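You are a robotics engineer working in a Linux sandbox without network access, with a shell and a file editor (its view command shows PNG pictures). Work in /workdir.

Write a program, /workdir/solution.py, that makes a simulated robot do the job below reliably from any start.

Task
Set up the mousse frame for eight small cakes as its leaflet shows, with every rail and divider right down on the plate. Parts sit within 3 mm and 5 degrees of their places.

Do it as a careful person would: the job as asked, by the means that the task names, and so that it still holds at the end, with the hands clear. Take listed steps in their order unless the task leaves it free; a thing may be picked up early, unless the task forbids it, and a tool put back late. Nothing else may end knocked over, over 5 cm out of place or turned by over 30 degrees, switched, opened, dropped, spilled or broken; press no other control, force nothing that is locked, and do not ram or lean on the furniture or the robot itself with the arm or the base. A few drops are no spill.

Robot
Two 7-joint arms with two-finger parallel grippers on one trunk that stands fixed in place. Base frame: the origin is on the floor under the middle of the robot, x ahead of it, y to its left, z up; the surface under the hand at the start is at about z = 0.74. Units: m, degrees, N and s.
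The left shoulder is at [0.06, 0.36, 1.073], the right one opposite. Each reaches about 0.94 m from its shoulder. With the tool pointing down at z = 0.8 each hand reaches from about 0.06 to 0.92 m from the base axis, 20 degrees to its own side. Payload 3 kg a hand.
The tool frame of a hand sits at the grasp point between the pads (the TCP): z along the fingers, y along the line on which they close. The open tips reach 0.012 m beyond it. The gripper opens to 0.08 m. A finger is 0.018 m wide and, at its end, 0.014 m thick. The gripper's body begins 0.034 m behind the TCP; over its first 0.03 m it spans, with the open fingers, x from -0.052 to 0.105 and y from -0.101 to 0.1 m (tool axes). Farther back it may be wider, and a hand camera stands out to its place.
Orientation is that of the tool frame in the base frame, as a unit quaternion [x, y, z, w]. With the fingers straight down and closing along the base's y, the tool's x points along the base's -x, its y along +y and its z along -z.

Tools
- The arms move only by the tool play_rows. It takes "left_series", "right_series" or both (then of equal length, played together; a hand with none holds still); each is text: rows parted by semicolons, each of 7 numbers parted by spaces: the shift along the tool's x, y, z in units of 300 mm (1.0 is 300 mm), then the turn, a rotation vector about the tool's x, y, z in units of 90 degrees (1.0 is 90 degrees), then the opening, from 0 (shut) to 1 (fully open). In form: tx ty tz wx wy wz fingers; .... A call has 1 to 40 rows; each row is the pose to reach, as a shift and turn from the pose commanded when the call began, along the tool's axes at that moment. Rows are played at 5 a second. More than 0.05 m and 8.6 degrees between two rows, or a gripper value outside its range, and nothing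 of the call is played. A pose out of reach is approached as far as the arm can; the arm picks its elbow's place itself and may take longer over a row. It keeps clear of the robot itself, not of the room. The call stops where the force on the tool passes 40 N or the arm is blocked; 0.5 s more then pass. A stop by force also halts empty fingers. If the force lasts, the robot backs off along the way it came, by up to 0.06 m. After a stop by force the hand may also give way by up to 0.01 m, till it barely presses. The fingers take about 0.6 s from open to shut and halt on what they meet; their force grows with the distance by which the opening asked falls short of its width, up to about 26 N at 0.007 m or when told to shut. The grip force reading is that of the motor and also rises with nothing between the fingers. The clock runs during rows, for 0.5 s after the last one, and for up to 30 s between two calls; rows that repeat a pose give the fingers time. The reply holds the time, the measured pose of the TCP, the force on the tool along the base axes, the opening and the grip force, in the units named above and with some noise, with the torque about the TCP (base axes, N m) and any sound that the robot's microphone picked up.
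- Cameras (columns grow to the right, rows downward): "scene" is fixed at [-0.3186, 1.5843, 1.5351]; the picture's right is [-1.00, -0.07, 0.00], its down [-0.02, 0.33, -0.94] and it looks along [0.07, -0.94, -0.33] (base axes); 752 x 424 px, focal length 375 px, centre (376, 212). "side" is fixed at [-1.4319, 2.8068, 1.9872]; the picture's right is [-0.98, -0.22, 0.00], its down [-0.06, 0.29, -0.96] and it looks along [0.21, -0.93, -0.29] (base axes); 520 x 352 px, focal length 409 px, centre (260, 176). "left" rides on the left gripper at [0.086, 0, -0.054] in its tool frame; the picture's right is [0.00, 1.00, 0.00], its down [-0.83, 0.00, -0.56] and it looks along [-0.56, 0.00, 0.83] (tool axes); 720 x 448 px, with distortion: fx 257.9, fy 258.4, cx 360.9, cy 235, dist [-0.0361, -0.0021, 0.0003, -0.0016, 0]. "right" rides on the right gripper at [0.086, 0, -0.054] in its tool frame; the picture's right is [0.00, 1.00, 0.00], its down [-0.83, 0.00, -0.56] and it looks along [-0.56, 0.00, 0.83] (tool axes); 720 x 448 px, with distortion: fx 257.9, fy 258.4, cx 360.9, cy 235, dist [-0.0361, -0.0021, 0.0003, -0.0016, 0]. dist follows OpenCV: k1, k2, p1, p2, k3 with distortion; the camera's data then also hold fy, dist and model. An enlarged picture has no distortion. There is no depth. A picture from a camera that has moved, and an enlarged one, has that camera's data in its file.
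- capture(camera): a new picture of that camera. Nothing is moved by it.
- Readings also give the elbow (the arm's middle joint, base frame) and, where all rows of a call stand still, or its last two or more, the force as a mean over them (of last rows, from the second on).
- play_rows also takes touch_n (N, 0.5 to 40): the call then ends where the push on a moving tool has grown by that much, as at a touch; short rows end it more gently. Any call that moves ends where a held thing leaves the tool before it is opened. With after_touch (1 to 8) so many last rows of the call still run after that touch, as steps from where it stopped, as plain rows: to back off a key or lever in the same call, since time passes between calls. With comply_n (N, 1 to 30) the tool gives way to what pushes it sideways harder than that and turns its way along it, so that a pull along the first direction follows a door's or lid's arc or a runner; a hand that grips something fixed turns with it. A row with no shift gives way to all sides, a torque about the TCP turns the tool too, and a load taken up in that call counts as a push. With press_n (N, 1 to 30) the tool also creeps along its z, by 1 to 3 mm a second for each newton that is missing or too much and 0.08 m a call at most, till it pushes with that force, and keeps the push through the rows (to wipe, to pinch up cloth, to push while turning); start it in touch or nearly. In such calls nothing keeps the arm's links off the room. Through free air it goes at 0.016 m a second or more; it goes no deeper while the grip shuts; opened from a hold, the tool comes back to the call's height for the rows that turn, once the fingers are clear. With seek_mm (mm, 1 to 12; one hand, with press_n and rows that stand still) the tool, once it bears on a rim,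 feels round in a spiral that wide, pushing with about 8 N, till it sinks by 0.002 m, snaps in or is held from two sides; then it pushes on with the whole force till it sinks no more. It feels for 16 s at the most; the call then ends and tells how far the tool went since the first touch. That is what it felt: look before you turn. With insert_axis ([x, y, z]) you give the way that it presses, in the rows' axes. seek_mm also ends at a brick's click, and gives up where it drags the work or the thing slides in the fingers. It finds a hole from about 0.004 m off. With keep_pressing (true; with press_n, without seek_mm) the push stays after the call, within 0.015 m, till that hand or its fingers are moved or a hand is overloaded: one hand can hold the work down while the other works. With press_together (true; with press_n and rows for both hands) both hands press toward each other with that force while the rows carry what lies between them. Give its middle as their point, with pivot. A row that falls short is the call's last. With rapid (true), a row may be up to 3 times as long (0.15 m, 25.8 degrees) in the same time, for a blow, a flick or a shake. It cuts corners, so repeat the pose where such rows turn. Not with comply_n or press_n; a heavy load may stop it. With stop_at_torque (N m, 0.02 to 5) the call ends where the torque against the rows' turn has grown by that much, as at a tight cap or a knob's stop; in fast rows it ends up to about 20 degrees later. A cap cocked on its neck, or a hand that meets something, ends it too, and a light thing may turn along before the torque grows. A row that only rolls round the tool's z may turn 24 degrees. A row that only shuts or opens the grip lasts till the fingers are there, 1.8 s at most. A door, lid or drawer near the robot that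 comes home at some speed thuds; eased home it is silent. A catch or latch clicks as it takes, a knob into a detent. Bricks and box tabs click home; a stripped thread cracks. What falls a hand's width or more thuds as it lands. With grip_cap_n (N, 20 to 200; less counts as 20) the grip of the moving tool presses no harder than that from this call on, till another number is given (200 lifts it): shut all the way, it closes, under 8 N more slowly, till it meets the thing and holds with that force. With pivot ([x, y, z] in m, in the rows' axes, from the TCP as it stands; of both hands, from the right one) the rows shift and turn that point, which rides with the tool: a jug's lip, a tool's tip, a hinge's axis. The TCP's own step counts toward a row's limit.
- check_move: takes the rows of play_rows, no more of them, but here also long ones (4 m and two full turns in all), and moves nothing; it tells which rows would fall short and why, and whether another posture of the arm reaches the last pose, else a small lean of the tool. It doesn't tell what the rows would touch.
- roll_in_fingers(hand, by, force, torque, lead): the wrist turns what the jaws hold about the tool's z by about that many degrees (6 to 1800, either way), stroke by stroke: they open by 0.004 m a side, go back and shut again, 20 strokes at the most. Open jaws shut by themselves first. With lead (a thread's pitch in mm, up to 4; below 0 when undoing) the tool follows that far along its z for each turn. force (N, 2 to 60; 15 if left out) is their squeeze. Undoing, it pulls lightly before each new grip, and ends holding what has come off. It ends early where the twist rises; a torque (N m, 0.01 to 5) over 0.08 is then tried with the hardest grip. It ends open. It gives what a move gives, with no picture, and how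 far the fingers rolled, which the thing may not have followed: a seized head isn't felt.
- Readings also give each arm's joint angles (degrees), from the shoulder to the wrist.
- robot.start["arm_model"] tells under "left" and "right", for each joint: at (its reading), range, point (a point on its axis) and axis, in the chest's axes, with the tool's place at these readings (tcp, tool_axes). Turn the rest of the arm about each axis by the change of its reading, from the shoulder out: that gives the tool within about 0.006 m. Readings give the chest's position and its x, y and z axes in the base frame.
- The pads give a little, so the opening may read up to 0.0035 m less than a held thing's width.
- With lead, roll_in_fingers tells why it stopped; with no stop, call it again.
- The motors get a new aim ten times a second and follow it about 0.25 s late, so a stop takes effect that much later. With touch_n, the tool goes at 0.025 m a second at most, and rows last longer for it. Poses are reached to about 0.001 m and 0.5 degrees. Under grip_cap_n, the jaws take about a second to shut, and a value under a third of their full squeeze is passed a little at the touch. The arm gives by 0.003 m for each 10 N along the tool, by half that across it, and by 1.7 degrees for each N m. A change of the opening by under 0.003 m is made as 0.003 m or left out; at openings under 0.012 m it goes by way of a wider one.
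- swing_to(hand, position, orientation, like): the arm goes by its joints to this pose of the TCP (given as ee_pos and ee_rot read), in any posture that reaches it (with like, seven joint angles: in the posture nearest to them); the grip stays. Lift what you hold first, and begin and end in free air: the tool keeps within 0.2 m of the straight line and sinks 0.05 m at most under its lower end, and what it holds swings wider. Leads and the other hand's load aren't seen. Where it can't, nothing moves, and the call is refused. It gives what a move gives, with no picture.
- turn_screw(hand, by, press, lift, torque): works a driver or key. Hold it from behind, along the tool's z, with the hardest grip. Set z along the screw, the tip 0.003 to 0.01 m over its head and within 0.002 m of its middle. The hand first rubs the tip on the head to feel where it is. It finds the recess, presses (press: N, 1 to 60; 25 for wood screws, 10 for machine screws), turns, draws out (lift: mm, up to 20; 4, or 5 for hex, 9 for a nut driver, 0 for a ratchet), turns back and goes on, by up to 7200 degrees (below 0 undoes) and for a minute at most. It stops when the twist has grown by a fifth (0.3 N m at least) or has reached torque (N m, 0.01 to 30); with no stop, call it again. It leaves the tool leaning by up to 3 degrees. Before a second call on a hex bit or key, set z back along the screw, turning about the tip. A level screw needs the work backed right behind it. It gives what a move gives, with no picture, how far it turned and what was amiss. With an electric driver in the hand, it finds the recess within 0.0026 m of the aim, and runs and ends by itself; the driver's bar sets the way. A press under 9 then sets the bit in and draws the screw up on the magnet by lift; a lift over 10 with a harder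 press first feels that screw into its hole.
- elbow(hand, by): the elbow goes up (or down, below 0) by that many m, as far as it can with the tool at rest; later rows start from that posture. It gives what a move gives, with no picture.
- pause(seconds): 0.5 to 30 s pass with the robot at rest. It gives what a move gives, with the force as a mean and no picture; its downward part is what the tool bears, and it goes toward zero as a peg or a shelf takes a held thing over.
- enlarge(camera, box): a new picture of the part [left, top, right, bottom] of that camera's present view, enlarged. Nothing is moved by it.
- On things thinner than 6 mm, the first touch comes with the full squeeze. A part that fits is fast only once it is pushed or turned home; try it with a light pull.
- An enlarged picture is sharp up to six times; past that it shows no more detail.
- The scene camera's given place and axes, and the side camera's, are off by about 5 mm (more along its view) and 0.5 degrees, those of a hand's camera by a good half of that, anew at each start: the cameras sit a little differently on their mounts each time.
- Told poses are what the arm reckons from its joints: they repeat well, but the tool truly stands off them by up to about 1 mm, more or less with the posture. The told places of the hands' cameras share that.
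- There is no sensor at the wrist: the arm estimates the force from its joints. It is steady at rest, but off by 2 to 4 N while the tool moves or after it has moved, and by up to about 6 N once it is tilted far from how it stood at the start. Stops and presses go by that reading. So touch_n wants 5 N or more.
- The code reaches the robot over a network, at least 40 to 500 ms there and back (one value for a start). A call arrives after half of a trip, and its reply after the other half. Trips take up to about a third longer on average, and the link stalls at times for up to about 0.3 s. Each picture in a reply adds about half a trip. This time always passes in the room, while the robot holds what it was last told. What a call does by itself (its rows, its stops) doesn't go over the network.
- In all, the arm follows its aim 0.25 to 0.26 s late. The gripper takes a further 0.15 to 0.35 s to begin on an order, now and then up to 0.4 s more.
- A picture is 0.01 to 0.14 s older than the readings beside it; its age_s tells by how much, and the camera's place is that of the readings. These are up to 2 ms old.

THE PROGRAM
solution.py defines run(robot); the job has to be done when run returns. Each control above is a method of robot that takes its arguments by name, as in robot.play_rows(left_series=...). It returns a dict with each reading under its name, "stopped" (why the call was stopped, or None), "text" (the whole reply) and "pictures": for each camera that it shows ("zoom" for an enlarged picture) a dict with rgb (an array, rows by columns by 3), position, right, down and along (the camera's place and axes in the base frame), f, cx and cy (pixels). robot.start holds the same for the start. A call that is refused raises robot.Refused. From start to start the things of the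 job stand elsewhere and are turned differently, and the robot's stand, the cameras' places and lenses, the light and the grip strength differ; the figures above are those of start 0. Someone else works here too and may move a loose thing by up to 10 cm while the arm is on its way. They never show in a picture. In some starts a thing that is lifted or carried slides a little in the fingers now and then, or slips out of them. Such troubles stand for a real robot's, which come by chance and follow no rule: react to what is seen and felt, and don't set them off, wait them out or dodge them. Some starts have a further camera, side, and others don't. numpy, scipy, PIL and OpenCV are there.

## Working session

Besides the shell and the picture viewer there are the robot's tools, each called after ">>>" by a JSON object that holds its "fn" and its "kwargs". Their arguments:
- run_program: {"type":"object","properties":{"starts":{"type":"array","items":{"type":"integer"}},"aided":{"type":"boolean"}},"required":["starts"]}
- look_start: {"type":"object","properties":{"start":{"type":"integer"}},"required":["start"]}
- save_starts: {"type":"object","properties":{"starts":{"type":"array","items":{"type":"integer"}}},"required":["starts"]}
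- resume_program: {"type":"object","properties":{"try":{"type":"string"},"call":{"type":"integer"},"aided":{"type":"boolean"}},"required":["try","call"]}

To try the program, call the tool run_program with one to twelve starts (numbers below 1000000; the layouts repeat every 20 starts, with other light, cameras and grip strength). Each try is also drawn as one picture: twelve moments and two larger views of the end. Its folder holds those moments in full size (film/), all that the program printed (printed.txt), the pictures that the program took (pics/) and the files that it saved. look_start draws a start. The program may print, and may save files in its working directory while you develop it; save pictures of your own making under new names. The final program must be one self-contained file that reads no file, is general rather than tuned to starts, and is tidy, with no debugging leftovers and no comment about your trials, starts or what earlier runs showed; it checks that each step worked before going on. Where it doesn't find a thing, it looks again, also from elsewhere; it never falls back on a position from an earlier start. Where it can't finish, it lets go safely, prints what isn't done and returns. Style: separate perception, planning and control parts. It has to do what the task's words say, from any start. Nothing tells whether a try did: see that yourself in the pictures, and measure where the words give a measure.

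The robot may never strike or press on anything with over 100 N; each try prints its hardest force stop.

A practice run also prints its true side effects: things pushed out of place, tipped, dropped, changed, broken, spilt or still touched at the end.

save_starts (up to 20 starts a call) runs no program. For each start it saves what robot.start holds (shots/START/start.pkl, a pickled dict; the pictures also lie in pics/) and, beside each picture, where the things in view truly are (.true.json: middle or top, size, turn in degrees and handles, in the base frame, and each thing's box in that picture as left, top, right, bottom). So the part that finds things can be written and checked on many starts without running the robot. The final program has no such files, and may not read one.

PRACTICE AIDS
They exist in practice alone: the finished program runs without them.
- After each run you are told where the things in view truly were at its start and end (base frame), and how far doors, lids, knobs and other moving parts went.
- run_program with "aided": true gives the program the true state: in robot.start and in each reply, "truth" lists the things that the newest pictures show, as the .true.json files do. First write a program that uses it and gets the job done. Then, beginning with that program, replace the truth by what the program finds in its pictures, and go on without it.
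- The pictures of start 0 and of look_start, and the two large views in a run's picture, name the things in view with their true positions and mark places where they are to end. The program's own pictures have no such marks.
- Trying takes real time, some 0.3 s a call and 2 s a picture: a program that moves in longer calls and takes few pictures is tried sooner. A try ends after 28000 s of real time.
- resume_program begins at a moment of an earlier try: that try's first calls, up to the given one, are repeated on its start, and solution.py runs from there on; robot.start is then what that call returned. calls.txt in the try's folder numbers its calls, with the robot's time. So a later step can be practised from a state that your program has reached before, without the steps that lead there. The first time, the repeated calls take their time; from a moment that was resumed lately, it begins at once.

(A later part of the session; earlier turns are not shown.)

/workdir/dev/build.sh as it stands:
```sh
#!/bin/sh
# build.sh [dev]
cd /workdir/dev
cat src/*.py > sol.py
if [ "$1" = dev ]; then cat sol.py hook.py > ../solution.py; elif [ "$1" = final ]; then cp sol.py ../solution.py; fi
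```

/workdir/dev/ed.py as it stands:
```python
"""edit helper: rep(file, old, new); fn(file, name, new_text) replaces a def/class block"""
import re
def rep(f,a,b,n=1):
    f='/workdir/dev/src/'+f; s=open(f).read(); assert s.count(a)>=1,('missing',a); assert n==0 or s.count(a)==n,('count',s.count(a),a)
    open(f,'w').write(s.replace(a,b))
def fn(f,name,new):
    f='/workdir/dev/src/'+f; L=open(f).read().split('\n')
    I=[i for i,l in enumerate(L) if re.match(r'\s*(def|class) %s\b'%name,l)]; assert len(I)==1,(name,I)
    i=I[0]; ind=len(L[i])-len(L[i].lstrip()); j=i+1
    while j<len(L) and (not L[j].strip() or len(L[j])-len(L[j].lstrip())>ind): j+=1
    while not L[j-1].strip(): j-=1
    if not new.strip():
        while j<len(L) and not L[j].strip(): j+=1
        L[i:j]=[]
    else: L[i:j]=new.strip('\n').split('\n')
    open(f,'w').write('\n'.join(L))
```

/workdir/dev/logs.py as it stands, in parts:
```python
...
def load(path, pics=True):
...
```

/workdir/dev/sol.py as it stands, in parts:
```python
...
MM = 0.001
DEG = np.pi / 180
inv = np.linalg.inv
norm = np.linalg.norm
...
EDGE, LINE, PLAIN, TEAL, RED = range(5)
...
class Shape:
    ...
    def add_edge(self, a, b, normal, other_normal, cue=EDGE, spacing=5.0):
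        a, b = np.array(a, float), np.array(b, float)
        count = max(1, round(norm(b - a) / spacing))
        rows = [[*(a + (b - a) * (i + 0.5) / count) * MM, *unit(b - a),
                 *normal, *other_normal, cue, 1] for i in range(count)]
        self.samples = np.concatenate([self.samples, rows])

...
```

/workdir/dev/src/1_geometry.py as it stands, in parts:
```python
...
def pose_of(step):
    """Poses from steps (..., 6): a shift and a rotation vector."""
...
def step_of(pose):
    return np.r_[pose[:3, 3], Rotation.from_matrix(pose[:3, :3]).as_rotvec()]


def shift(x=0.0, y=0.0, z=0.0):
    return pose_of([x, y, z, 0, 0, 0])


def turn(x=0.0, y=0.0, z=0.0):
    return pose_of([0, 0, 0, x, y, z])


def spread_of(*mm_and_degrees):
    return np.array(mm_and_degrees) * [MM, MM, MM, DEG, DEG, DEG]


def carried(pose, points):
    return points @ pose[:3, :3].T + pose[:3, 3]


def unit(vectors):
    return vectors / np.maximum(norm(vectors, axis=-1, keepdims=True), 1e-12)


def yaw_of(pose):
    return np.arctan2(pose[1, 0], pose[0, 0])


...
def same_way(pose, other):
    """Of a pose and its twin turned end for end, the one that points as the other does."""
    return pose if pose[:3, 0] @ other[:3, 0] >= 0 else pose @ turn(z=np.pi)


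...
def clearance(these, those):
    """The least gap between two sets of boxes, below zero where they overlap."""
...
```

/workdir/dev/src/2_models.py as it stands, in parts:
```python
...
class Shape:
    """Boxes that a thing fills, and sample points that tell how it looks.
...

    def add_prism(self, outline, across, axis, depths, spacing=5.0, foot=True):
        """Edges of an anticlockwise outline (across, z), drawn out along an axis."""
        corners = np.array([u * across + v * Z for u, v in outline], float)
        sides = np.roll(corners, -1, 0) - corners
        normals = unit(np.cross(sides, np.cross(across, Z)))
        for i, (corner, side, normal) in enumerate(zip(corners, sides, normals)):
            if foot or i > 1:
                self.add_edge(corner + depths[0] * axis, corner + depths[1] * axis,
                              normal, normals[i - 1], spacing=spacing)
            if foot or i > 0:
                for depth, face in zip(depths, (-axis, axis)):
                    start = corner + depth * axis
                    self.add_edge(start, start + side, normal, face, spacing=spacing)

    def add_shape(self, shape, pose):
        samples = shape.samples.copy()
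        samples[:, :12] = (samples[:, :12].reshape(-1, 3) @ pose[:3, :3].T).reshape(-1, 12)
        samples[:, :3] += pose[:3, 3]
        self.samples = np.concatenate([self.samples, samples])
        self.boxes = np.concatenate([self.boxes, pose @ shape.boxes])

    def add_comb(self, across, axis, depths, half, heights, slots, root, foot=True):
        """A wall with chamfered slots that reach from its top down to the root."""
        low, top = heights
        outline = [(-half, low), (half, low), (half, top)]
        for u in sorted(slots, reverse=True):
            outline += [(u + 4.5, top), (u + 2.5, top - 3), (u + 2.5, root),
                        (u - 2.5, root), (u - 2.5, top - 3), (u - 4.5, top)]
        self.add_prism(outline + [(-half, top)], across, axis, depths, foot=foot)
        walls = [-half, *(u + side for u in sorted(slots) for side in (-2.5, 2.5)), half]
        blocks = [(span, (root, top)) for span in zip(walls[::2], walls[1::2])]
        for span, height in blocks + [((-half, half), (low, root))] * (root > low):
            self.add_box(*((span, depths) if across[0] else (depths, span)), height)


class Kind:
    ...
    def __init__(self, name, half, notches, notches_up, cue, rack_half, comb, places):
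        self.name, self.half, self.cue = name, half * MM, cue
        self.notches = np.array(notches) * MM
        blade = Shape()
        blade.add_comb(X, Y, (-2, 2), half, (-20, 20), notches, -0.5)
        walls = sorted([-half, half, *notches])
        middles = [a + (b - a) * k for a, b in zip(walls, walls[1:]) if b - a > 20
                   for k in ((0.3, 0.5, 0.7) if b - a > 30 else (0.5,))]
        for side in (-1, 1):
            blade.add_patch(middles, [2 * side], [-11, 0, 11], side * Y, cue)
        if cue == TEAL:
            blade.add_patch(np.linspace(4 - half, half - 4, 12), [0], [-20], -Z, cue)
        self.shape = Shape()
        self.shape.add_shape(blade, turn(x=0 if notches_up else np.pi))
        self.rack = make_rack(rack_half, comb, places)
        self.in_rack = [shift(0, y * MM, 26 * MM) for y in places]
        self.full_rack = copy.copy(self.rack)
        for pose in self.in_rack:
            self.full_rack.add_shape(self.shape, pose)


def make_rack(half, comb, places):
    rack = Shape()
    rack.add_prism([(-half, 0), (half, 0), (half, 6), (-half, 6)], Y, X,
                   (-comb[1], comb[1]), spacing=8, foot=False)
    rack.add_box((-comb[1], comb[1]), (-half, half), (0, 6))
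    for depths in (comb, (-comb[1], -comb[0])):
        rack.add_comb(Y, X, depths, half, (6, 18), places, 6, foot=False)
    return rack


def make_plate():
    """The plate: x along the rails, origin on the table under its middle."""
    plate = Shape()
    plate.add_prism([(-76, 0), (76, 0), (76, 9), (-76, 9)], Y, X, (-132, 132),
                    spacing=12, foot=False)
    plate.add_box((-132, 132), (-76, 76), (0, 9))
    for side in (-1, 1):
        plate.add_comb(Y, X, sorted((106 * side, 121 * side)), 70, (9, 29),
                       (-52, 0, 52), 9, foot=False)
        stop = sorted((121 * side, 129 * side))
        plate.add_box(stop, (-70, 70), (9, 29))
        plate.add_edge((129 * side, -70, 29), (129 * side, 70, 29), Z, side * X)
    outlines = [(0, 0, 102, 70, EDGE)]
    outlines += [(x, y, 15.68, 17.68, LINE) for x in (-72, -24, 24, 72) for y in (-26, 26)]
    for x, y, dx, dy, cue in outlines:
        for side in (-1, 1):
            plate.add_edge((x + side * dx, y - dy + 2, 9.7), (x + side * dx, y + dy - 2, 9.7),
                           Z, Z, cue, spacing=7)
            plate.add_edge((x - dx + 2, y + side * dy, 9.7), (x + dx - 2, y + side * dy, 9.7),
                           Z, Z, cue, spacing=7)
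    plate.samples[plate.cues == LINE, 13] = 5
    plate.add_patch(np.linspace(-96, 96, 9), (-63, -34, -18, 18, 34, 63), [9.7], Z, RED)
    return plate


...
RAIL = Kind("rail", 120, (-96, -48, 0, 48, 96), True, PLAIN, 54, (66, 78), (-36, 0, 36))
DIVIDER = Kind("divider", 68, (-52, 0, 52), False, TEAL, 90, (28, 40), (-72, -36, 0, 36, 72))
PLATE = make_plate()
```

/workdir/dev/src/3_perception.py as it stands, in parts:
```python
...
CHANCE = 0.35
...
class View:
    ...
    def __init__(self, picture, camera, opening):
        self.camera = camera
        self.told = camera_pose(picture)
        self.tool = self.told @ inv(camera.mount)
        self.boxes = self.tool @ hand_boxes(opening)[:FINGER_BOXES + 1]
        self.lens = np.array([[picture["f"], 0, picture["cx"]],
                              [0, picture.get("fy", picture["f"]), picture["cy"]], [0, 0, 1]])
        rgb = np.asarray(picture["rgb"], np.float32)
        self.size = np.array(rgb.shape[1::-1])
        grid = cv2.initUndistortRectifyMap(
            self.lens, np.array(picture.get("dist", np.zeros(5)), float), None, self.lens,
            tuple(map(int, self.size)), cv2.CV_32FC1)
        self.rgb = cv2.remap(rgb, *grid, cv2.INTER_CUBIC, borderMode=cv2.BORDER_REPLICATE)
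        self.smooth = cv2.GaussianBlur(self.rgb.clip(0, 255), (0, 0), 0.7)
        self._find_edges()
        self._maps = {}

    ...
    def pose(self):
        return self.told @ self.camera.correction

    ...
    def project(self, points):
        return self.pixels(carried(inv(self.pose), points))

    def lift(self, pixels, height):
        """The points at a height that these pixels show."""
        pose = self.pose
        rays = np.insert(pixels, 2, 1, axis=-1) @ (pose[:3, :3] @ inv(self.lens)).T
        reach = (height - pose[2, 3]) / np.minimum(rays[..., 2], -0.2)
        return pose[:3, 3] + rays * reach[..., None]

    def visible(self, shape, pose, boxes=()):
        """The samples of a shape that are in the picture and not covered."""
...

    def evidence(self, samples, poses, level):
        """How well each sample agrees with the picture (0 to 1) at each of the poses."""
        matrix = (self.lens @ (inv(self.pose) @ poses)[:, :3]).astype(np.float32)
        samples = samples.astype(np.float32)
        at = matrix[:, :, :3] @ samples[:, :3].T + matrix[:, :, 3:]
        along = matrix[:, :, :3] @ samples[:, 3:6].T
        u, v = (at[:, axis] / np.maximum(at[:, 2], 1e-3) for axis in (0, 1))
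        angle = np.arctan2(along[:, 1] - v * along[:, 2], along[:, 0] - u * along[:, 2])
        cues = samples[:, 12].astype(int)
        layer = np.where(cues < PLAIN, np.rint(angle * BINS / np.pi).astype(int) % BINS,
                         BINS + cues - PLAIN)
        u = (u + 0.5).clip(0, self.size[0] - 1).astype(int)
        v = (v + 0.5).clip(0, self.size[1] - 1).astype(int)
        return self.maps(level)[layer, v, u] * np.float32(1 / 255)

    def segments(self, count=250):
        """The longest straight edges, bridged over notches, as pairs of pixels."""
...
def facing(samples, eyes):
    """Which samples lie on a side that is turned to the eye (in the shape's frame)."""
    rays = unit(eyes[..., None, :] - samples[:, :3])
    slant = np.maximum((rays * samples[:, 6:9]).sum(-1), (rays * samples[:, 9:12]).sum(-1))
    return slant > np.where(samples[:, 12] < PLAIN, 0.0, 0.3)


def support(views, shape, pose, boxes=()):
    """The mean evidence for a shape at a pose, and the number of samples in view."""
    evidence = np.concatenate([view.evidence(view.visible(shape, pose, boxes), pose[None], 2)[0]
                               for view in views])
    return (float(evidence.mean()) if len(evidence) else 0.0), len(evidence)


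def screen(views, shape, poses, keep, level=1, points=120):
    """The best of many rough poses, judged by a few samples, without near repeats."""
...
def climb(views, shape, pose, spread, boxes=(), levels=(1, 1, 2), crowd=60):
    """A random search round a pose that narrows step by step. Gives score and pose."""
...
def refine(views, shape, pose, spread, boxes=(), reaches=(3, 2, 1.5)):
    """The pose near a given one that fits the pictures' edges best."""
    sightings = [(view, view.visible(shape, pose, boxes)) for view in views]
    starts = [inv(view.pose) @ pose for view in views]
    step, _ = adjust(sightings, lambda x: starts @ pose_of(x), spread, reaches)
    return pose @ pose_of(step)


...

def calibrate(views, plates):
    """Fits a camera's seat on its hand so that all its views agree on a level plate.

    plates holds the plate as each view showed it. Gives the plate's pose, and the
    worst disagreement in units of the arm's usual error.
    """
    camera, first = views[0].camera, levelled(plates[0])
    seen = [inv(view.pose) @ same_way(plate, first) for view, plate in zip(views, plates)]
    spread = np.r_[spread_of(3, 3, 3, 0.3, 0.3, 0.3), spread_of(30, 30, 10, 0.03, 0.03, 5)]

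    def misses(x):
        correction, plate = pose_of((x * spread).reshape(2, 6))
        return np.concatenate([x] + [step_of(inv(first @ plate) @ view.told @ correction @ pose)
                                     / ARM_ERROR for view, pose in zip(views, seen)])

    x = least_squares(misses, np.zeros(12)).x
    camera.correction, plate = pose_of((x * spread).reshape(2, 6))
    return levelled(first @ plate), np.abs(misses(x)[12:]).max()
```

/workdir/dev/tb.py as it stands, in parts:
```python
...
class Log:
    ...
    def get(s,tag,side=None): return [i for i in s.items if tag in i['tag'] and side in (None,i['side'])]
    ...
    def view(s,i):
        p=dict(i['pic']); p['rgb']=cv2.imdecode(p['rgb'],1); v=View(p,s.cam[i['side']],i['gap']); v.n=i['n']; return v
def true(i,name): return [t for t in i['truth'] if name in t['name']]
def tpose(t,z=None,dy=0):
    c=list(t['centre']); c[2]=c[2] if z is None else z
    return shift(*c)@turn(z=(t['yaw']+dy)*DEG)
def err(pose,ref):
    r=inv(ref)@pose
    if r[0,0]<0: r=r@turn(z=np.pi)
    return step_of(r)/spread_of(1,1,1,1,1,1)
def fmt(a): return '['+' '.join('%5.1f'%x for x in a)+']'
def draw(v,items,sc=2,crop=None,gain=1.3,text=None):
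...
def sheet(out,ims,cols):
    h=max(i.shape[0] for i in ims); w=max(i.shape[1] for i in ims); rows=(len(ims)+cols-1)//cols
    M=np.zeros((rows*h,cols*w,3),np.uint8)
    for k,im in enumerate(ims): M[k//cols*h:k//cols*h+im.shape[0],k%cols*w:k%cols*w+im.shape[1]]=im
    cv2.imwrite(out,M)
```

View /workdir/dev/a.png

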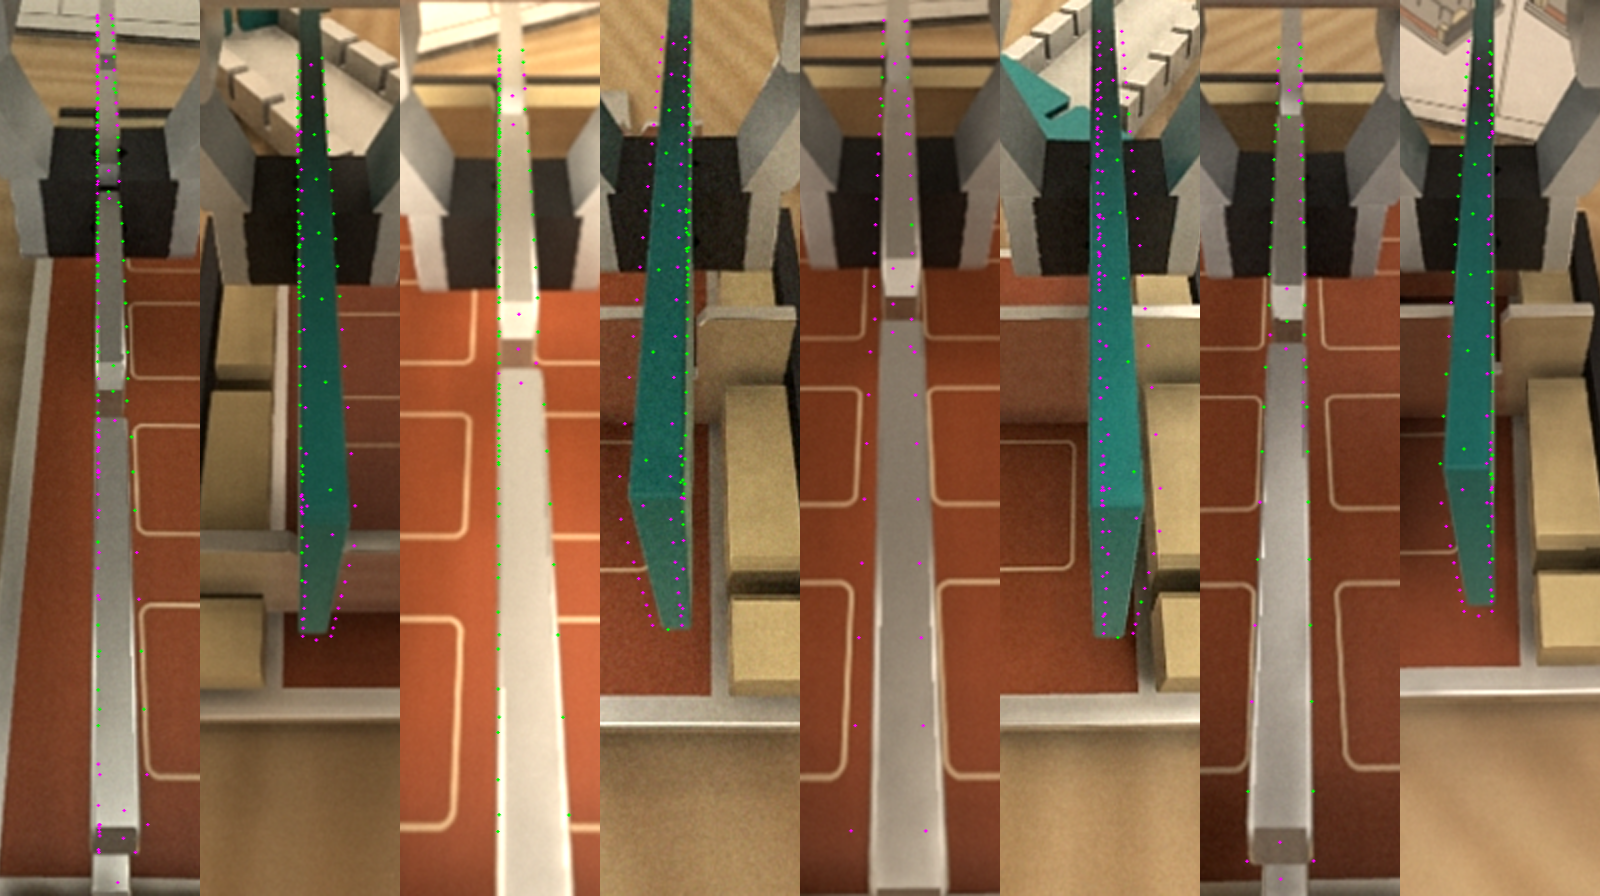

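```bash
cd /workdir/dev; python - <<'E'
from ed import *
f='2_models.py'
rep(f,'''    def add_prism(self, outline, across, axis, depths, spacing=5.0, foot=True):''','''    def add_prism(self, outline, across, axis, depths, spacings, foot=True):''')
rep(f,'''normals[i - 1], spacing=spacing)''','''normals[i - 1], spacing=spacings[1])''')
rep(f,'''normal, face, spacing=spacing)''','''normal, face, spacing=spacings[0])''')
rep(f,'''slots, root, foot=True):''','''slots, root, spacings=(5, 5),
                 foot=True):''')
rep(f,'''across, axis, depths, foot=foot)''','''across, axis, depths, spacings, foot)''')
rep(f,'''(-comb[1], comb[1]), spacing=8, foot=False)''','''(-comb[1], comb[1]), (8, 8), foot=False)''')
rep(f,'''(-132, 132),
                    spacing=12, foot=False)''','''(-132, 132), (12, 12),
                    foot=False)''')
rep(f,'''        blade = Shape()
        blade.add_comb(X, Y, (-2, 2), half, (-20, 20), notches, -0.5)
''','''        blade, rim = Shape(), Shape()
        blade.add_comb(X, Y, (-2, 2), half, (-20, 20), notches, -0.5, (5, 2))
        rim.add_comb(X, Y, (-2, 2), half, (-20, 20), notches, -0.5, (4, 0.6))
''')
rep(f,'''        self.shape = Shape()
        self.shape.add_shape(blade, turn(x=0 if notches_up else np.pi))
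''','''        self.shape, self.close_up = Shape(), Shape()
        self.shape.add_shape(blade, turn(x=0 if notches_up else np.pi))
        self.close_up.add_shape(rim, turn(x=0 if notches_up else np.pi))
''')
f='3_perception.py'
rep(f,"PLAIN, 0.0, 0.3)","PLAIN, 0.1, 0.3)")
rep(f,'def calibrate(','''def find_held(view, kind, expected):
    """How a part sits between the fingers; it may have slid or swung in their plane."""
    way = np.sign(expected[0, 0])
    upright = turn(z=np.pi * (way < 0)) @ turn(x=np.pi)
    slide, drop = np.meshgrid(np.arange(-6, 6.1, 2), np.arange(-4, 36, 1.5))
    shifts = np.stack([slide + expected[0, 3] / MM, 0 * slide, drop], -1).reshape(-1, 3) * MM
    shifts = pose_of(np.pad(shifts, ((0, 0), (0, 3))))
    swings = [turn(y=angle * DEG) for angle in np.arange(-48, 49, 2)]
    rough = np.concatenate([view.tool @ swing @ shifts @ upright for swing in swings])
    rough = screen([view], kind.close_up, rough, keep=10, level=0, points=400)
    fits = [climb([view], kind.close_up, pose, spread_of(2, 1, 2, 0.1, 2, 0.3),
                  levels=(0, 1, 1, 2)) for pose in [view.tool @ expected, *rough]]
    best = max(fits, key=lambda fit: fit[0])[1]
    return refine([view], kind.close_up, best, spread_of(2, 1, 2, 0.15, 2, 0.3))


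def calibrate(''')
E
./build.sh
cat > mkcal.py <<'E'
from tb import *
cal={}
for run in ['007_start%d'%s for s in (1,2,12,13,15,16,17,18)]+['004_start%d'%s for s in range(4)]:
  G=Log(run)
  for side in ('left','right'):
    its=G.get('survey',side)+G.get('calib',side)+(G.get('over',side)[:2] if '004' in run else []); vs=[G.view(i) for i in its]
    ref=tpose(true(its[-1],'plate')[0],0.74); keep=[];ps=[]
    for w,i in zip(vs,its):
        B=[b for q in true(i,'rail') if q['tilt']<5 for b in tpose(q)@RAIL.shape.boxes]
        p=refine([w],PLATE,climb([w],PLATE,ref,spread_of(4,4,2,0,0,1),B)[1],spread_of(3,3,3,1,1,1),B)
        if support([w],PLATE,p,B)[0]>0.55: keep.append(w); ps.append(p)
    P,m=calibrate(keep,ps); print(run,side,len(keep),fmt(err(P,ref)),'%.1f'%m)
    cal[run,side]=G.cam[side].correction; cal[run,side,'table']=P[2,3]
pickle.dump(cal,open('cal.pkl','wb'))
E
python mkcal.py | tail -12
cat > t3.py <<'E'
from tb import *
cal=pickle.load(open('cal.pkl','rb'))
ims=[]
for run in sys.argv[1:]:
  G=Log(run)
  for side in ('left','right'): G.cam[side].correction=cal[run,side]
  for it in G.get('hover'):
    kind=RAIL if 'rail' in it['tag'] else DIVIDER
    v=G.view(it); t=min(true(it,kind.name),key=lambda t:norm(t['centre']-v.tool[:3,3]))
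    ref=tpose(t); e=inv(v.tool)@ref; e=shift(e[0,3],0,0.002)@turn(x=np.pi); t0=time.time()
    p=find_held(v,kind,e)
    pl=tpose(true(it,'plate')[0],0.74); B=[b for q in true(it,'rail')+true(it,'divider') if q['tilt']<5 for b in tpose(q)@(RAIL if 'rail' in q['name'] else DIVIDER).shape.boxes]
    P=refine([v],PLATE,climb([v],PLATE,pl,spread_of(2,2,1,0,0,1),B)[1],spread_of(3,3,2,.15,.15,1),B)
    ref=same_way(ref,p); P=same_way(P,pl)
    print(run[-2:],it['n'],kind.name[0],'inhand',fmt(step_of(inv(v.tool)@p@turn(x=np.pi))/spread_of(1,1,1,1,1,1)),'rel',fmt(err(pl@inv(P)@p,ref)),t['tilt'],'%.2f %d'%support([v],kind.close_up,p),'%.2f %d'%support([v],PLATE,P,B),'%.1f'%(time.time()-t0))
    ims.append(draw(v,[(kind.close_up,p,())],2)[:,660:780])
sheet('a.png',ims[:16],16)
E
python t3.py 004_start0 004_start3 007_start1 007_start2 007_start17 007_start18
```

```text
007_start17 left 5 [ -0.8   1.4   0.3   0.0   0.0   0.3] 1.5
007_start17 right 5 [ -0.7   0.2   1.0   0.0   0.0   0.2] 1.3
007_start18 left 5 [ -0.7   0.6  -1.5   0.0   0.0   0.5] 1.5
007_start18 right 5 [ -0.8  -0.3   0.5   0.0   0.0   0.4] 1.0
004_start0 left 3 [  0.9   0.6  -2.3   0.0   0.0   0.5] 0.5
004_start0 right 3 [ -0.1  -1.2   4.3   0.0   0.0   0.5] 0.8
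004_start1 left 3 [ -1.4  -2.8   0.8   0.0   0.0  -0.5] 0.9
004_start1 right 3 [ -0.7  -1.5  -1.6   0.0   0.0  -0.2] 0.6
004_start2 left 3 [  1.3  -2.6  -0.4   0.0   0.0  -0.1] 2.1
004_start2 right 3 [  1.3   0.7   1.9   0.0   0.0   0.2] 0.8
004_start3 left 3 [  1.8  -0.4  -2.3   0.0   0.0   0.6] 1.4
004_start3 right 3 [ -2.4  -1.5   3.0   0.0   0.0  -0.0] 7.3
t0 16 r inhand [  2.9  -0.1  14.7   0.0   5.5  -0.1] rel [  2.5  -0.4  -3.5   0.3  -5.4  -0.1] 0 0.54 196 0.82 320 0.4
t0 33 r inhand [  0.8  -0.1  11.1   0.1   0.7  -0.1] rel [ -0.2  -0.0  -0.2   0.4  -0.6   0.2] 0 0.61 175 0.86 280 0.4
t0 50 r inhand [  2.1   0.0   8.7  -0.3  -4.4  -0.1] rel [  2.0  -0.9   1.3   0.0   4.8  -0.1] 1 0.61 141 0.85 201 0.4
t0 68 d inhand [-26.4   0.6  33.9  -0.1   3.5  -0.0] rel [  8.0  -0.5  -1.1  -0.2  -3.3  -0.4] 29 0.38 104 0.73 354 0.4
t0 85 d inhand [-24.8   0.2   4.4   0.0   0.4  -0.1] rel [ -0.3  -0.3  -0.3   0.1  -0.5  -0.6] 0 0.70 87 0.77 269 0.4
t0 104 d inhand [-24.4   0.5   0.9   0.2  -1.7  -0.1] rel [  2.1  -0.2   3.3  -0.5   1.6  -0.6] 0 0.73 82 0.60 261 0.4
t0 123 d inhand [-25.5   0.2  10.7  -0.0   0.0  -0.1] rel [ -0.5   0.4  -0.4   0.0  -0.1  -0.7] 0 0.73 91 0.68 182 0.3
t0 142 d inhand [-19.4  -0.0  14.2   0.2   7.4   0.5] rel [  6.7   0.8  -2.4  -0.1  -7.2  -1.4] 2 0.66 112 0.75 153 0.4
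t3 16 r inhand [  3.1   0.6  13.6   0.3   4.6  -0.3] rel [  1.0   0.3  -2.8   0.3  -4.4  -0.1] 0 0.50 165 0.77 311 0.4
t3 33 r inhand [  1.5   0.8  12.1  -0.1   2.1  -0.4] rel [  0.3   0.3  -0.8  -0.4  -2.4  -0.5] 1 0.59 147 0.81 280 0.4
t3 50 r inhand [  0.6   0.6   6.6   0.1  -4.2  -0.3] rel [ -0.2  -0.0   4.7  -0.1   4.3  -0.1] 0 0.55 121 0.76 195 0.4
t3 68 d inhand [-25.1   1.1   3.7  -0.1  -1.3   0.4] rel [  0.7  -0.9   4.5  -0.2   1.0  -0.6] 0 0.81 72 0.56 293 0.4
t3 85 d inhand [-23.7   1.1   3.0  -0.1  -1.2   0.3] rel [  0.4  -0.0   2.7   0.2   1.3  -0.3] 0 0.74 72 0.72 283 0.4
t3 102 d inhand [-26.0   1.0   6.8  -0.1   1.0   0.4] rel [ -0.6   0.9  -0.8  -0.2  -0.9  -0.7] 0 0.76 76 0.60 260 0.4
t3 121 d inhand [-16.3   1.0  31.0   0.2  17.8   0.3] rel [ -1.3   0.5   7.4   0.4 -18.3  -0.6] 30 0.54 83 0.71 289 0.4
t3 138 d inhand [-23.3   1.2  13.8   0.2   3.2   0.3] rel [  3.1  -0.1  -2.6   0.5  -3.3  -0.6] 1 0.75 87 0.72 142 0.4
t1 46 r inhand [  1.1  -0.1  17.1   0.0  -0.1   0.3] rel [  0.1  -0.8   1.1   0.3   0.0   0.2] 0 0.68 178 0.82 359 0.4
t1 72 d inhand [ -1.8  -0.6   1.2  -0.1   0.3   0.0] rel [  0.5  -0.9  -0.3  -0.0  -0.2   0.0] 0 0.73 98 0.81 528 0.4
t1 87 d inhand [ -0.1  -0.6   1.7   0.0   0.1   0.0] rel [  0.5  -0.8   0.3   0.2  -0.1   0.1] 0 0.65 100 0.81 465 0.4
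t1 102 d inhand [ -0.9  -0.7   2.1   0.0   0.2   0.0] rel [ -0.6  -0.5   0.4  -0.1  -0.2   0.0] 0 0.74 100 0.78 428 0.4
t1 117 d inhand [ -0.4  -0.5   0.6   0.0  -0.5   0.1] rel [  1.3  -0.3   2.1   0.1   0.4  -0.2] 0 0.65 98 0.77 232 0.4
t2 21 r inhand [ -0.8   0.1   0.8  -0.1   0.0   0.2] rel [ -0.1   0.1   1.1  -0.2   0.1   0.0] 0 0.62 106 0.75 261 0.4
t2 77 d inhand [ -1.5   0.0  -0.9   0.2   0.2   0.0] rel [  0.2   0.1  -0.0   0.1  -0.0   0.2] 0 0.67 97 0.76 486 0.4
t2 107 d inhand [ -1.1  -0.0  -1.8   0.0  -0.6   0.0] rel [ -0.1   0.5   0.9  -0.2   0.7   0.2] 1 0.69 95 0.74 416 0.4
t2 122 d inhand [ -0.4   0.0  -1.6   0.0  -0.2   0.0] rel [ -0.0  -0.2   0.5   0.4  -0.0   0.2] 0 0.73 95 0.70 246 0.4
17 21 r inhand [  0.9  -0.2   1.0  -0.1   2.0  -0.1] rel [  2.1  -0.3  -0.6  -0.0  -2.2   0.1] 0 0.57 102 0.82 276 0.4
17 62 d inhand [ -0.3   0.3   0.7   0.2  -0.0   0.1] rel [ -0.0  -0.1  -0.4   0.3   0.4  -0.6] 0 0.79 91 0.71 484 0.4
17 107 d inhand [ -0.9   0.3   0.8   0.2   0.1   0.1] rel [ -0.5  -0.3   0.3   0.1   0.1  -0.0] 0 0.78 90 0.58 261 0.3
17 122 d inhand [ -0.5   0.4   0.3   0.0   0.5   0.1] rel [  0.6   0.2   0.8   0.2  -0.5  -0.3] 0 0.79 87 0.68 227 0.4
18 21 r inhand [ -0.6  -0.5   2.2   0.0  -0.1   0.0] rel [ -0.1  -0.2   1.0   0.0   0.1  -0.7] 0 0.65 120 0.81 289 0.4
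18 36 r inhand [ -0.5  -0.4   2.3  -0.2  -0.2  -0.0] rel [ -0.7  -0.4   1.2  -0.4   0.3  -0.7] 0 0.69 118 0.81 279 0.4
18 77 d inhand [ -0.8  -0.7   0.9   0.2   0.0   0.1] rel [ -0.6   0.4  -0.5   0.1  -0.2  -0.3] 0 0.77 88 0.79 388 0.3
18 92 d inhand [ -1.3  -0.7   2.4   0.2   0.4   0.1] rel [ -0.2   0.6  -1.1   0.1  -0.6  -0.6] 0 0.74 90 0.77 318 0.4
18 107 d inhand [  0.1  -0.8  -0.3   0.1  -0.6   0.1] rel [ -0.8   0.2   2.4   0.1   0.4  -0.5] 0 0.74 87 0.75 305 0.3
18 122 d inhand [ -1.0  -0.7   1.5   0.1   0.2   0.1] rel [ -0.1   0.2  -0.4  -0.2  -0.4  -0.6] 0 0.74 90 0.70 195 0.4
```

View /workdir/dev/a.png

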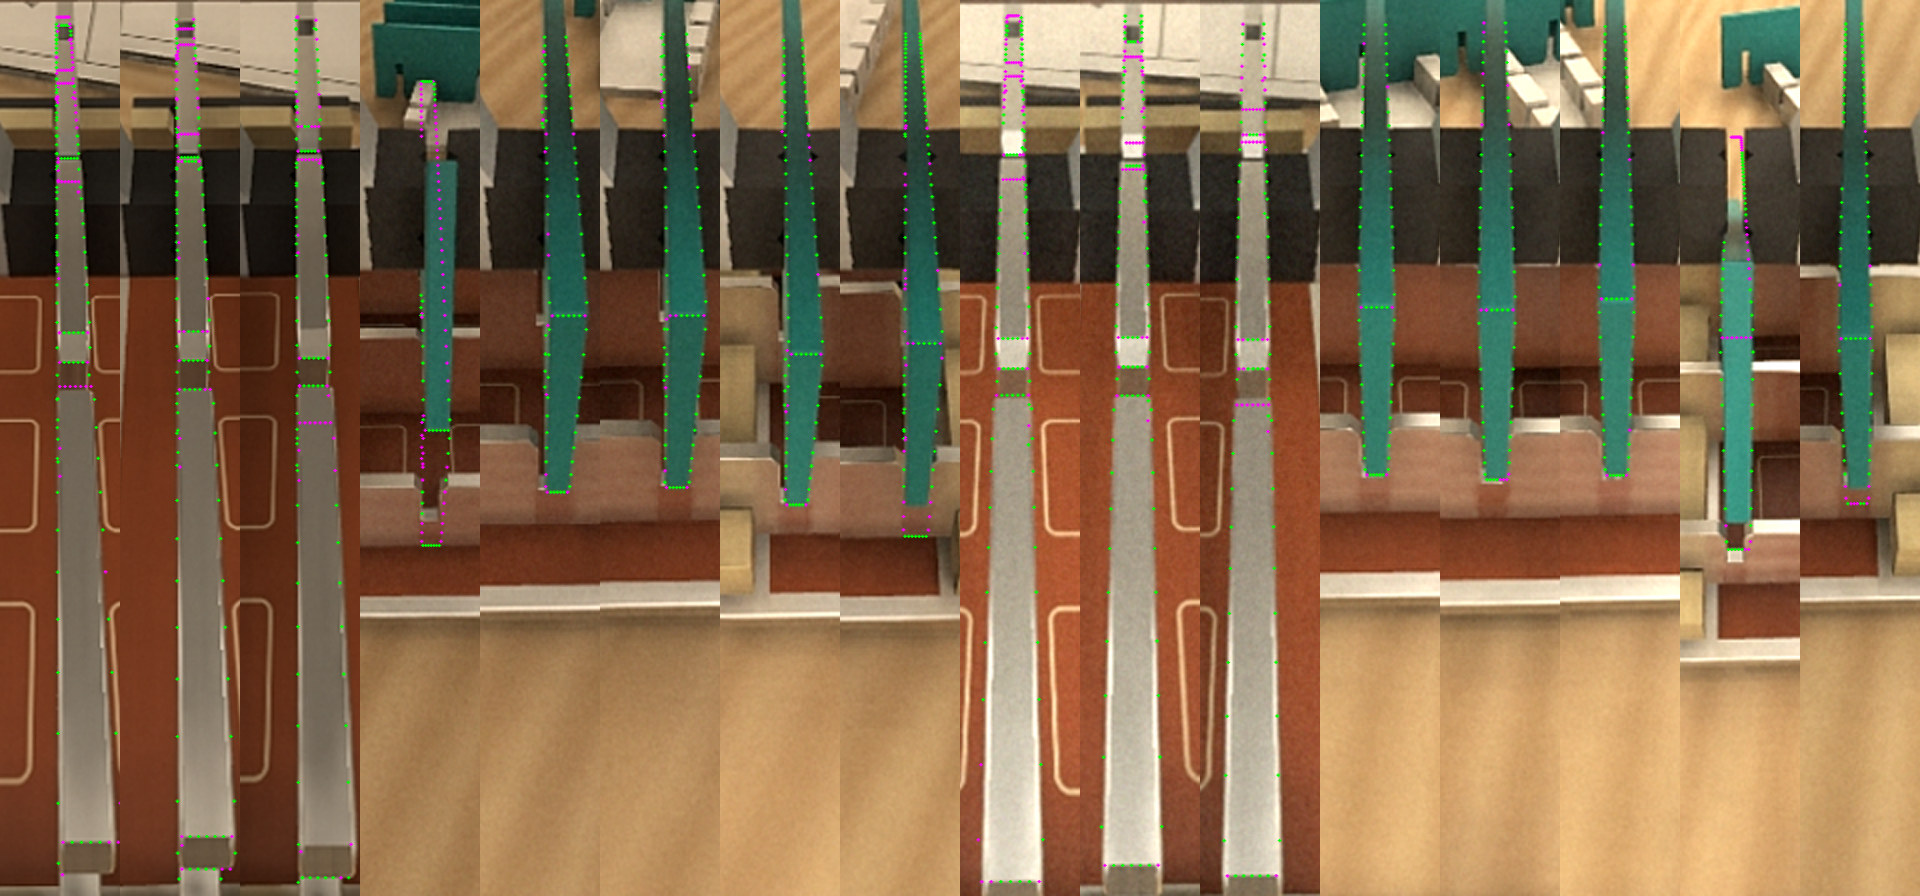

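```bash
cd /workdir/dev; python - <<'E'
from ed import *
f='3_perception.py'
rep(f,'''        self.tool = self.told @''','''        self.anchor = np.eye(4)
        self.tool = self.told @''')
rep(f,"return self.told @ self.camera.correction","return self.anchor @ self.told @ self.camera.correction")
rep(f,'''    def evidence(''','''    def without(self, things, boxes):
        """This view with the edges of known things, each a shape and its pose, faded out."""
        rest = copy.copy(self)
        rest.edge_weights, rest._maps = self.edge_weights.copy(), {}
        starts, ends = [], []
        for shape, pose in things:
            samples = self.visible(shape, pose, boxes)
            samples = samples[samples[:, 12] < PLAIN]
            for along in np.arange(-5, 5.1) * MM:
                starts.append(self.project(carried(pose, samples[:, :3] + along * samples[:, 3:6])))
                ends.append(self.project(carried(pose, samples[:, :3] + (along + MM) * samples[:, 3:6])))
        starts, run = np.concatenate(starts), np.concatenate(ends) - np.concatenate(starts)

        def keys(pixels, angles):
            return np.c_[pixels, 2.5 * np.cos(2 * angles), 2.5 * np.sin(2 * angles)]

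        known = cKDTree(keys(starts, np.arctan2(run[:, 1], run[:, 0])))
        distance, _ = known.query(keys(self.edge_pixels, self.edge_angles), distance_upper_bound=2.2)
        rest.edge_weights[np.isfinite(distance)] *= CHANCE
        return rest

    def evidence(''')
rep(f,'def find_held(','''def edges_in_space(views, table, centre, radius, keep=40):
    """Straight edges near a place, raised to the heights where all views agree on them."""
    line = Shape()
    line.add_edge((0, 0, 0), (1000, 0, 0), Z, Z, spacing=100)
    heights = table + np.arange(2, 85, 2.5) * MM
    found = []
    for view in views:
        others = [other for other in views if other is not view]
        for segment in view.segments():
            a, b = (view.lift(np.tile(end, (len(heights), 1)), heights) for end in segment)
            if norm((a[0] + b[0])[:2] / 2 - centre[:2]) > radius:
                continue
            starts, runs = np.repeat(a, len(b), 0), (b[None] - a[:, None]).reshape(-1, 3)
            gentle = np.abs(runs[:, 2]) < 0.6 * norm(runs, axis=1)
            poses = np.tile(np.eye(4), (gentle.sum(), 1, 1))
            poses[:, :3, 0], poses[:, :3, 3] = runs[gentle], starts[gentle]
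            if len(poses):
                merit = np.prod([other.evidence(line.samples, poses, 1).mean(1) + 0.1
                                 for other in others], 0) * (1 - 0.5 * np.abs(unit(runs[gentle])[:, 2]))
                run, start = poses[merit.argmax(), :3, ::3].T
                found.append((merit.max() * min(norm(run), 0.1), start, run))
    return [edge[1:] for edge in sorted(found, key=lambda edge: -edge[0])[:keep]]


def find_loose(views, kind, table, centre, radius, boxes):
    """Searches near a place for a part that may stand, lean or lie in any way."""
    rolls = [turn(x=angle * DEG) @ shift(0, y * MM, z * MM)
             for angle in range(0, 360, 10) for y in (-2, 2) for z in (-20, 20)]
    rough = [np.zeros((0, 4, 4))]
    for start, run in edges_in_space(views, table, centre, radius):
        along = pose_of([*(start + run / 2), 0, 0, np.arctan2(run[1], run[0])])
        along = along @ turn(y=-np.arcsin(unit(run)[2]))
        slack = max(0.0, kind.half - norm(run) / 2)
        rough += [along @ shift(x=slide) @ rolls for slide in (-0.7 * slack, 0, 0.7 * slack)]
    rough = np.concatenate(rough)
    rough = rough[rough[:, 2, 3] - 20 * MM * np.abs(rough[:, 2, 2]) > table - 4 * MM]
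    slides = np.array([shift(x=slide) for slide in np.arange(-kind.half, kind.half, 2.5 * MM)])
    rough = [screen(views, kind.shape, pose @ slides, keep=1, points=250)[0]
             for pose in screen(views, kind.shape, rough, keep=40)]
    rough = screen(views, kind.shape, np.reshape(rough, (-1, 4, 4)), keep=12, points=400)
    twins = [twin for pose in rough[:4] for twin in
             [pose @ turn(x=np.pi)] + [pose @ shift(x=side * np.diff(kind.notches)[0]) for side in (-1, 1)]]
    fits = [climb(views, kind.shape, pose, spread_of(3, 2.5, 2.5, 8, 2, 2), boxes)
            for pose in rough + twins]
    fits = [fit for fit in fits if clearance(fit[1] @ kind.shape.boxes, boxes) > -3 * MM]
    if not fits:
        return None
    best = climb(views, kind.shape, max(fits, key=lambda fit: fit[0])[1],
                 spread_of(2, 1.5, 1.5, 6, 1, 1), boxes)[1]
    return refine(views, kind.shape, best, spread_of(2, 2, 2, 5, 2, 2), boxes)


def find_held(''')
E
./build.sh
cat > t4.py <<'E'
from tb import *
cal=pickle.load(open('cal.pkl','rb'))
ims=[]
for s in (1,2,12,13,15,16,17,18):
  run='007_start%d'%s; G=Log(run)
  for side in ('left','right'): G.cam[side].correction=cal[run,side]
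  S=G.get('stray'); state={}
  for k in range(0,len(S),3):
    its=S[k:k+3]; it=its[0]; kind=RAIL if 'rail' in it['tag'] else DIVIDER
    vs=[G.view(i) for i in its]; table=cal[run,it['side'],'table']
    before=[i for i in G.items if i['n']<it['n']][-1]
    tr={tuple(t['centre']):t for i in its for t in i['truth']}.values()
    old=[t['centre'] for i in G.items if i['n']<it['n'] for t in i['truth'] if 0]
    parts=[t for t in tr if 'rail' in t['name'] or 'divider' in t['name']]
    tool=[r for n,_,_,r,_ in G.L if n<it['n'] and 'left_ee_pos' in r][-3][it['side']+'_ee_pos']
    tg=min([t for t in parts if kind.name in t['name']],key=lambda t:norm(np.array(t['centre'][:2])-tool[:2]))
    known=[(PLATE,tpose([t for t in tr if 'plate' in t['name']][0],table))]
    known+=[((RAIL if 'long' in t['name'] else DIVIDER).rack,tpose(t,table,90)) for t in tr if 'rack' in t['name']]
    known+=[((RAIL if 'rail' in t['name'] else DIVIDER).shape,tpose(t)) for t in parts if t is not tg and t['tilt']<5]
    B=np.concatenate([p@sh.boxes for sh,p in known]); t0=time.time()
    P=None
    for v in vs:
        p=refine([v],PLATE,climb([v],PLATE,known[0][1],spread_of(2,2,1,0,0,.5),B)[1],spread_of(2,2,2,.15,.15,.3),B[len(PLATE.boxes):])
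        P=p if P is None else P; v.anchor=P@inv(p)
    known=[(sh,refine(vs,sh,p,spread_of(1,1,1,2 if len(sh.boxes)<7 else .1,.3,.5),B)) for sh,p in known]
    B=np.concatenate([p@sh.boxes for sh,p in known])
    ws=[v.without(known,B) for v in vs]
    p=find_loose(ws,kind,table,np.array(tool),0.25,B)
    if p is None: print(s,it['n'],'none'); continue
    print(s,it['n'],kind.name[0],'err',fmt((p[:3,3]-tg['centre'])*1000),'yaw %4.0f/%4.0f tilt %3.0f/%3d'%(yaw_of(p)/DEG,tg['yaw'],np.degrees(np.arccos(p[2,2])),tg['tilt']),'%.2f %d'%support(ws,kind.shape,p,B),'%.1f'%(time.time()-t0))
    ims.append(draw(vs[0],[(kind.shape,p,B)],1.3,(380,380),text='%d/%d'%(s,it['n'])))
sheet('a.png',ims[:20],5)
E
python t4.py
```

```text
1 32 r err [-15.6   6.2   9.4] yaw   25/  25 tilt  41/  8 0.56 897 1.9
1 133 d err [  1.7 -102.4 -20.2] yaw  121/ -85 tilt  93/  0 0.77 477 1.7
2 37 r err [  0.6  -0.5   0.3] yaw  153/ -27 tilt   0/  0 0.53 807 1.9
2 52 r err [ 32.4 183.5 -26.9] yaw  160/ -27 tilt  90/  0 0.62 822 1.7
2 93 d err [  0.6  -0.9   2.6] yaw    8/   8 tilt   0/  0 0.73 454 1.7
2 138 d err [ 31.9 -64.3  -2.3] yaw   11/  35 tilt  90/  4 0.73 497 1.9
12 22 r err [ -0.8   0.6  -1.0] yaw   42/  42 tilt   0/  0 0.63 815 1.9
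12 78 d err [ -1.3   0.8  -0.0] yaw  167/ -12 tilt   4/  4 0.68 405 1.7
12 108 d err [-43.0 -39.4  10.0] yaw  159/ -12 tilt  13/  4 0.73 468 1.7
13 22 r err [  0.6  -0.4   0.7] yaw  161/ -19 tilt  93/ 93 0.62 796 1.8
13 93 d err [ -0.1   0.5   0.9] yaw   33/  33 tilt  95/ 96 0.71 509 1.7
15 52 r err [ -8.5  25.3  -6.1] yaw  162/ -17 tilt  90/  0 0.50 794 1.7
15 108 d err [-43.2 -33.2 -10.8] yaw   73/  73 tilt  90/ 11 0.71 496 1.5
15 138 d err [ -0.0  -0.7   1.6] yaw   94/  94 tilt  67/ 67 0.68 530 1.6
16 22 r err [ -0.2   1.2  -0.6] yaw    7/   7 tilt   0/  0 0.51 808 1.7
16 37 r err [ -0.2   1.1  -0.1] yaw   36/  36 tilt   0/  0 0.57 751 1.9
16 93 d err [ -0.6  -0.4   1.1] yaw  153/ -27 tilt  85/ 86 0.71 555 1.8
17 37 r err [  1.1  -0.7   0.5] yaw  152/ -28 tilt  90/ 90 0.66 794 1.8
17 78 d err [  0.6  -0.2   1.5] yaw   94/ -86 tilt   0/  0 0.72 493 1.6
17 93 d err [  0.8  -0.4   1.7] yaw  139/ -40 tilt  90/ 90 0.75 495 1.6
18 52 r err [ -0.6  -0.8  -1.1] yaw  149/ -31 tilt   0/  0 0.54 688 1.8
18 138 d err [  1.0  -0.4   0.3] yaw   23/  23 tilt   1/  0 0.74 428 1.6
```

```bash
cd /workdir/dev; cat > hook.py <<'E'
exec_note=open('notes.txt','w')
def note(*a): print(*a,file=exec_note,flush=True)
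def down(heading,pitch=0,roll=0):
    return turn(z=heading*DEG)@turn(x=roll*DEG)@turn(y=-pitch*DEG)@turn(y=np.pi)
class A:
    def __init__(s,r,side): s.r=r; s.side=side; s.o=1; s.rd(r.start)
    def rd(s,rep):
        s.rep=rep; s.T=shift(*rep[s.side+'_ee_pos']); s.T[:3,:3]=Rotation.from_quat(rep[s.side+'_ee_rot']).as_matrix()
    def txt(s,G,step=0.04):
        d=step_of(inv(s.T)@G); n=int(max(1,np.ceil(norm(d[:3])/step),np.ceil(norm(d[3:])/(8*DEG))))
        return '; '.join(' '.join('%.5f'%v for v in [*(d[:3]*k/n/0.3),*(d[3:]*k/n/(90*DEG)),s.o]) for k in range(1,n+1))
    def go(s,G,o=None,step=0.04,**kw):
        if o is not None: s.o=o
        s.rd(s.r.play_rows(**{s.side+'_series':s.txt(G,step)},**kw))
        note(s.side,'err',np.round(step_of(inv(G)@s.T)/spread_of(1,1,1,1,1,1),1),s.rep['stopped'],s.rep[s.side+'_finger_gap'],s.rep[s.side+'_wrist_force'],s.rep[s.side+'_joint angles'])
    def chk(s,G):
        r=s.r.check_move(**{s.side+'_series':s.txt(G,0.1)}); note('CHECK',{k:v for k,v in r.items() if k not in('truth',)})
def run(robot):
    L=A(robot,'left'); R=A(robot,'right')
    L.chk(shift(.5,.2,.95)@down(20)); L.chk(shift(1.2,.2,.95)@down(20)); L.chk(shift(.5,.0,.85)@down(140))
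    for hA in (0,180):
      for sg in (1,-1):
        L.go(shift(.45,.3,1.02)@down(0)); R.go(shift(.45,-.3,1.02)@down(0))
        if hA: R.go(shift(.45,-.3,1.02)@down(90)); R.go(shift(.45,-.3,1.02)@down(179))
        P=shift(.45,0,.95)@turn(x=-45*DEG)
        note('--- hA',hA,'sg',sg)
        GA=P@shift(sg*.032,-.0095,0)@turn(x=90*DEG)@down(hA)
        R.go(GA,o=.5)
        for sep in (0.09,0.075,0.064,0.055):
            GB=P@shift(sg*(.032-sep),0,.005)@down(0)
            L.go(GB@shift(z=-.06),o=.3); L.chk(GB); L.go(GB); 
        L.go(GB@shift(z=-.1))
        if hA: R.go(shift(.45,-.3,1.02)@down(90))
E
./build.sh dev
```

```text
(no output)
```

>>> {"fn": "run_program", "kwargs": {"starts": [1], "aided": true}}

```text
start 1: the program ran to its end; ended at 90 s after 73 calls; force stops 0; side effects: none; picture: runs/008_start1/film.png
truly, at the start (base frame, m): mousse frame plate middle [0.435, 0.083, 0.754], turned 5.0 degrees; long silver rail middle [0.368, 0.322, 0.766], turned 25.0 degrees; long silver rail middle [0.383, 0.29, 0.766], turned 25.0 degrees; long silver rail middle [0.399, 0.257, 0.766], turned 25.0 degrees; teal divider middle [0.508, -0.075, 0.766], turned 36.0 degrees; teal divider middle [0.53, -0.104, 0.766], turned 36.0 degrees; teal divider middle [0.551, -0.132, 0.766], turned 36.0 degrees; teal divider middle [0.572, -0.161, 0.766], turned 36.0 degrees; teal divider middle [0.594, -0.19, 0.766], turned 36.0 degrees; short drying rack middle [0.551, -0.132, 0.749], turned -54.0 degrees; long drying rack middle [0.383, 0.29, 0.749], turned -65.0 degrees; blue bridge bar middle [0.475, -0.43, 0.744], turned -90.0 degrees; red knob middle [0.54, -0.45, 0.754], turned 90.0 degrees; frame leaflet middle [0.793, 0.076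, 0.873], turned -95.0 degrees; strainer disc middle [0.36, -0.45, 0.752], turned -90.0 degrees
truly, at the end (base frame, m): mousse frame plate middle [0.435, 0.083, 0.754], turned 5.0 degrees; long silver rail middle [0.368, 0.322, 0.766], turned 25.0 degrees; long silver rail middle [0.383, 0.29, 0.766], turned 25.0 degrees; long silver rail middle [0.399, 0.257, 0.766], turned 25.0 degrees; teal divider middle [0.508, -0.075, 0.766], turned 36.0 degrees; teal divider middle [0.53, -0.104, 0.766], turned 36.0 degrees; teal divider middle [0.551, -0.132, 0.766], turned 36.0 degrees; teal divider middle [0.572, -0.161, 0.766], turned 36.0 degrees; teal divider middle [0.594, -0.19, 0.766], turned 36.0 degrees; blue bridge bar middle [0.475, -0.43, 0.744], turned -90.0 degrees; red knob middle [0.54, -0.45, 0.754], turned 90.0 degrees; strainer disc middle [0.36, -0.45, 0.752], turned -90.0 degrees; short drying rack middle [0.551, -0.132, 0.749], turned -54.0 degrees; long drying rack middle [0.383, 0.29, 0.749], turned -65.0 degrees; frame leaflet middle [0.793, 0.076, 0.873], turned -95.0 degrees; glaze depositor middle [0.405, -0.64, 0.842], turned -90.0 degrees
```

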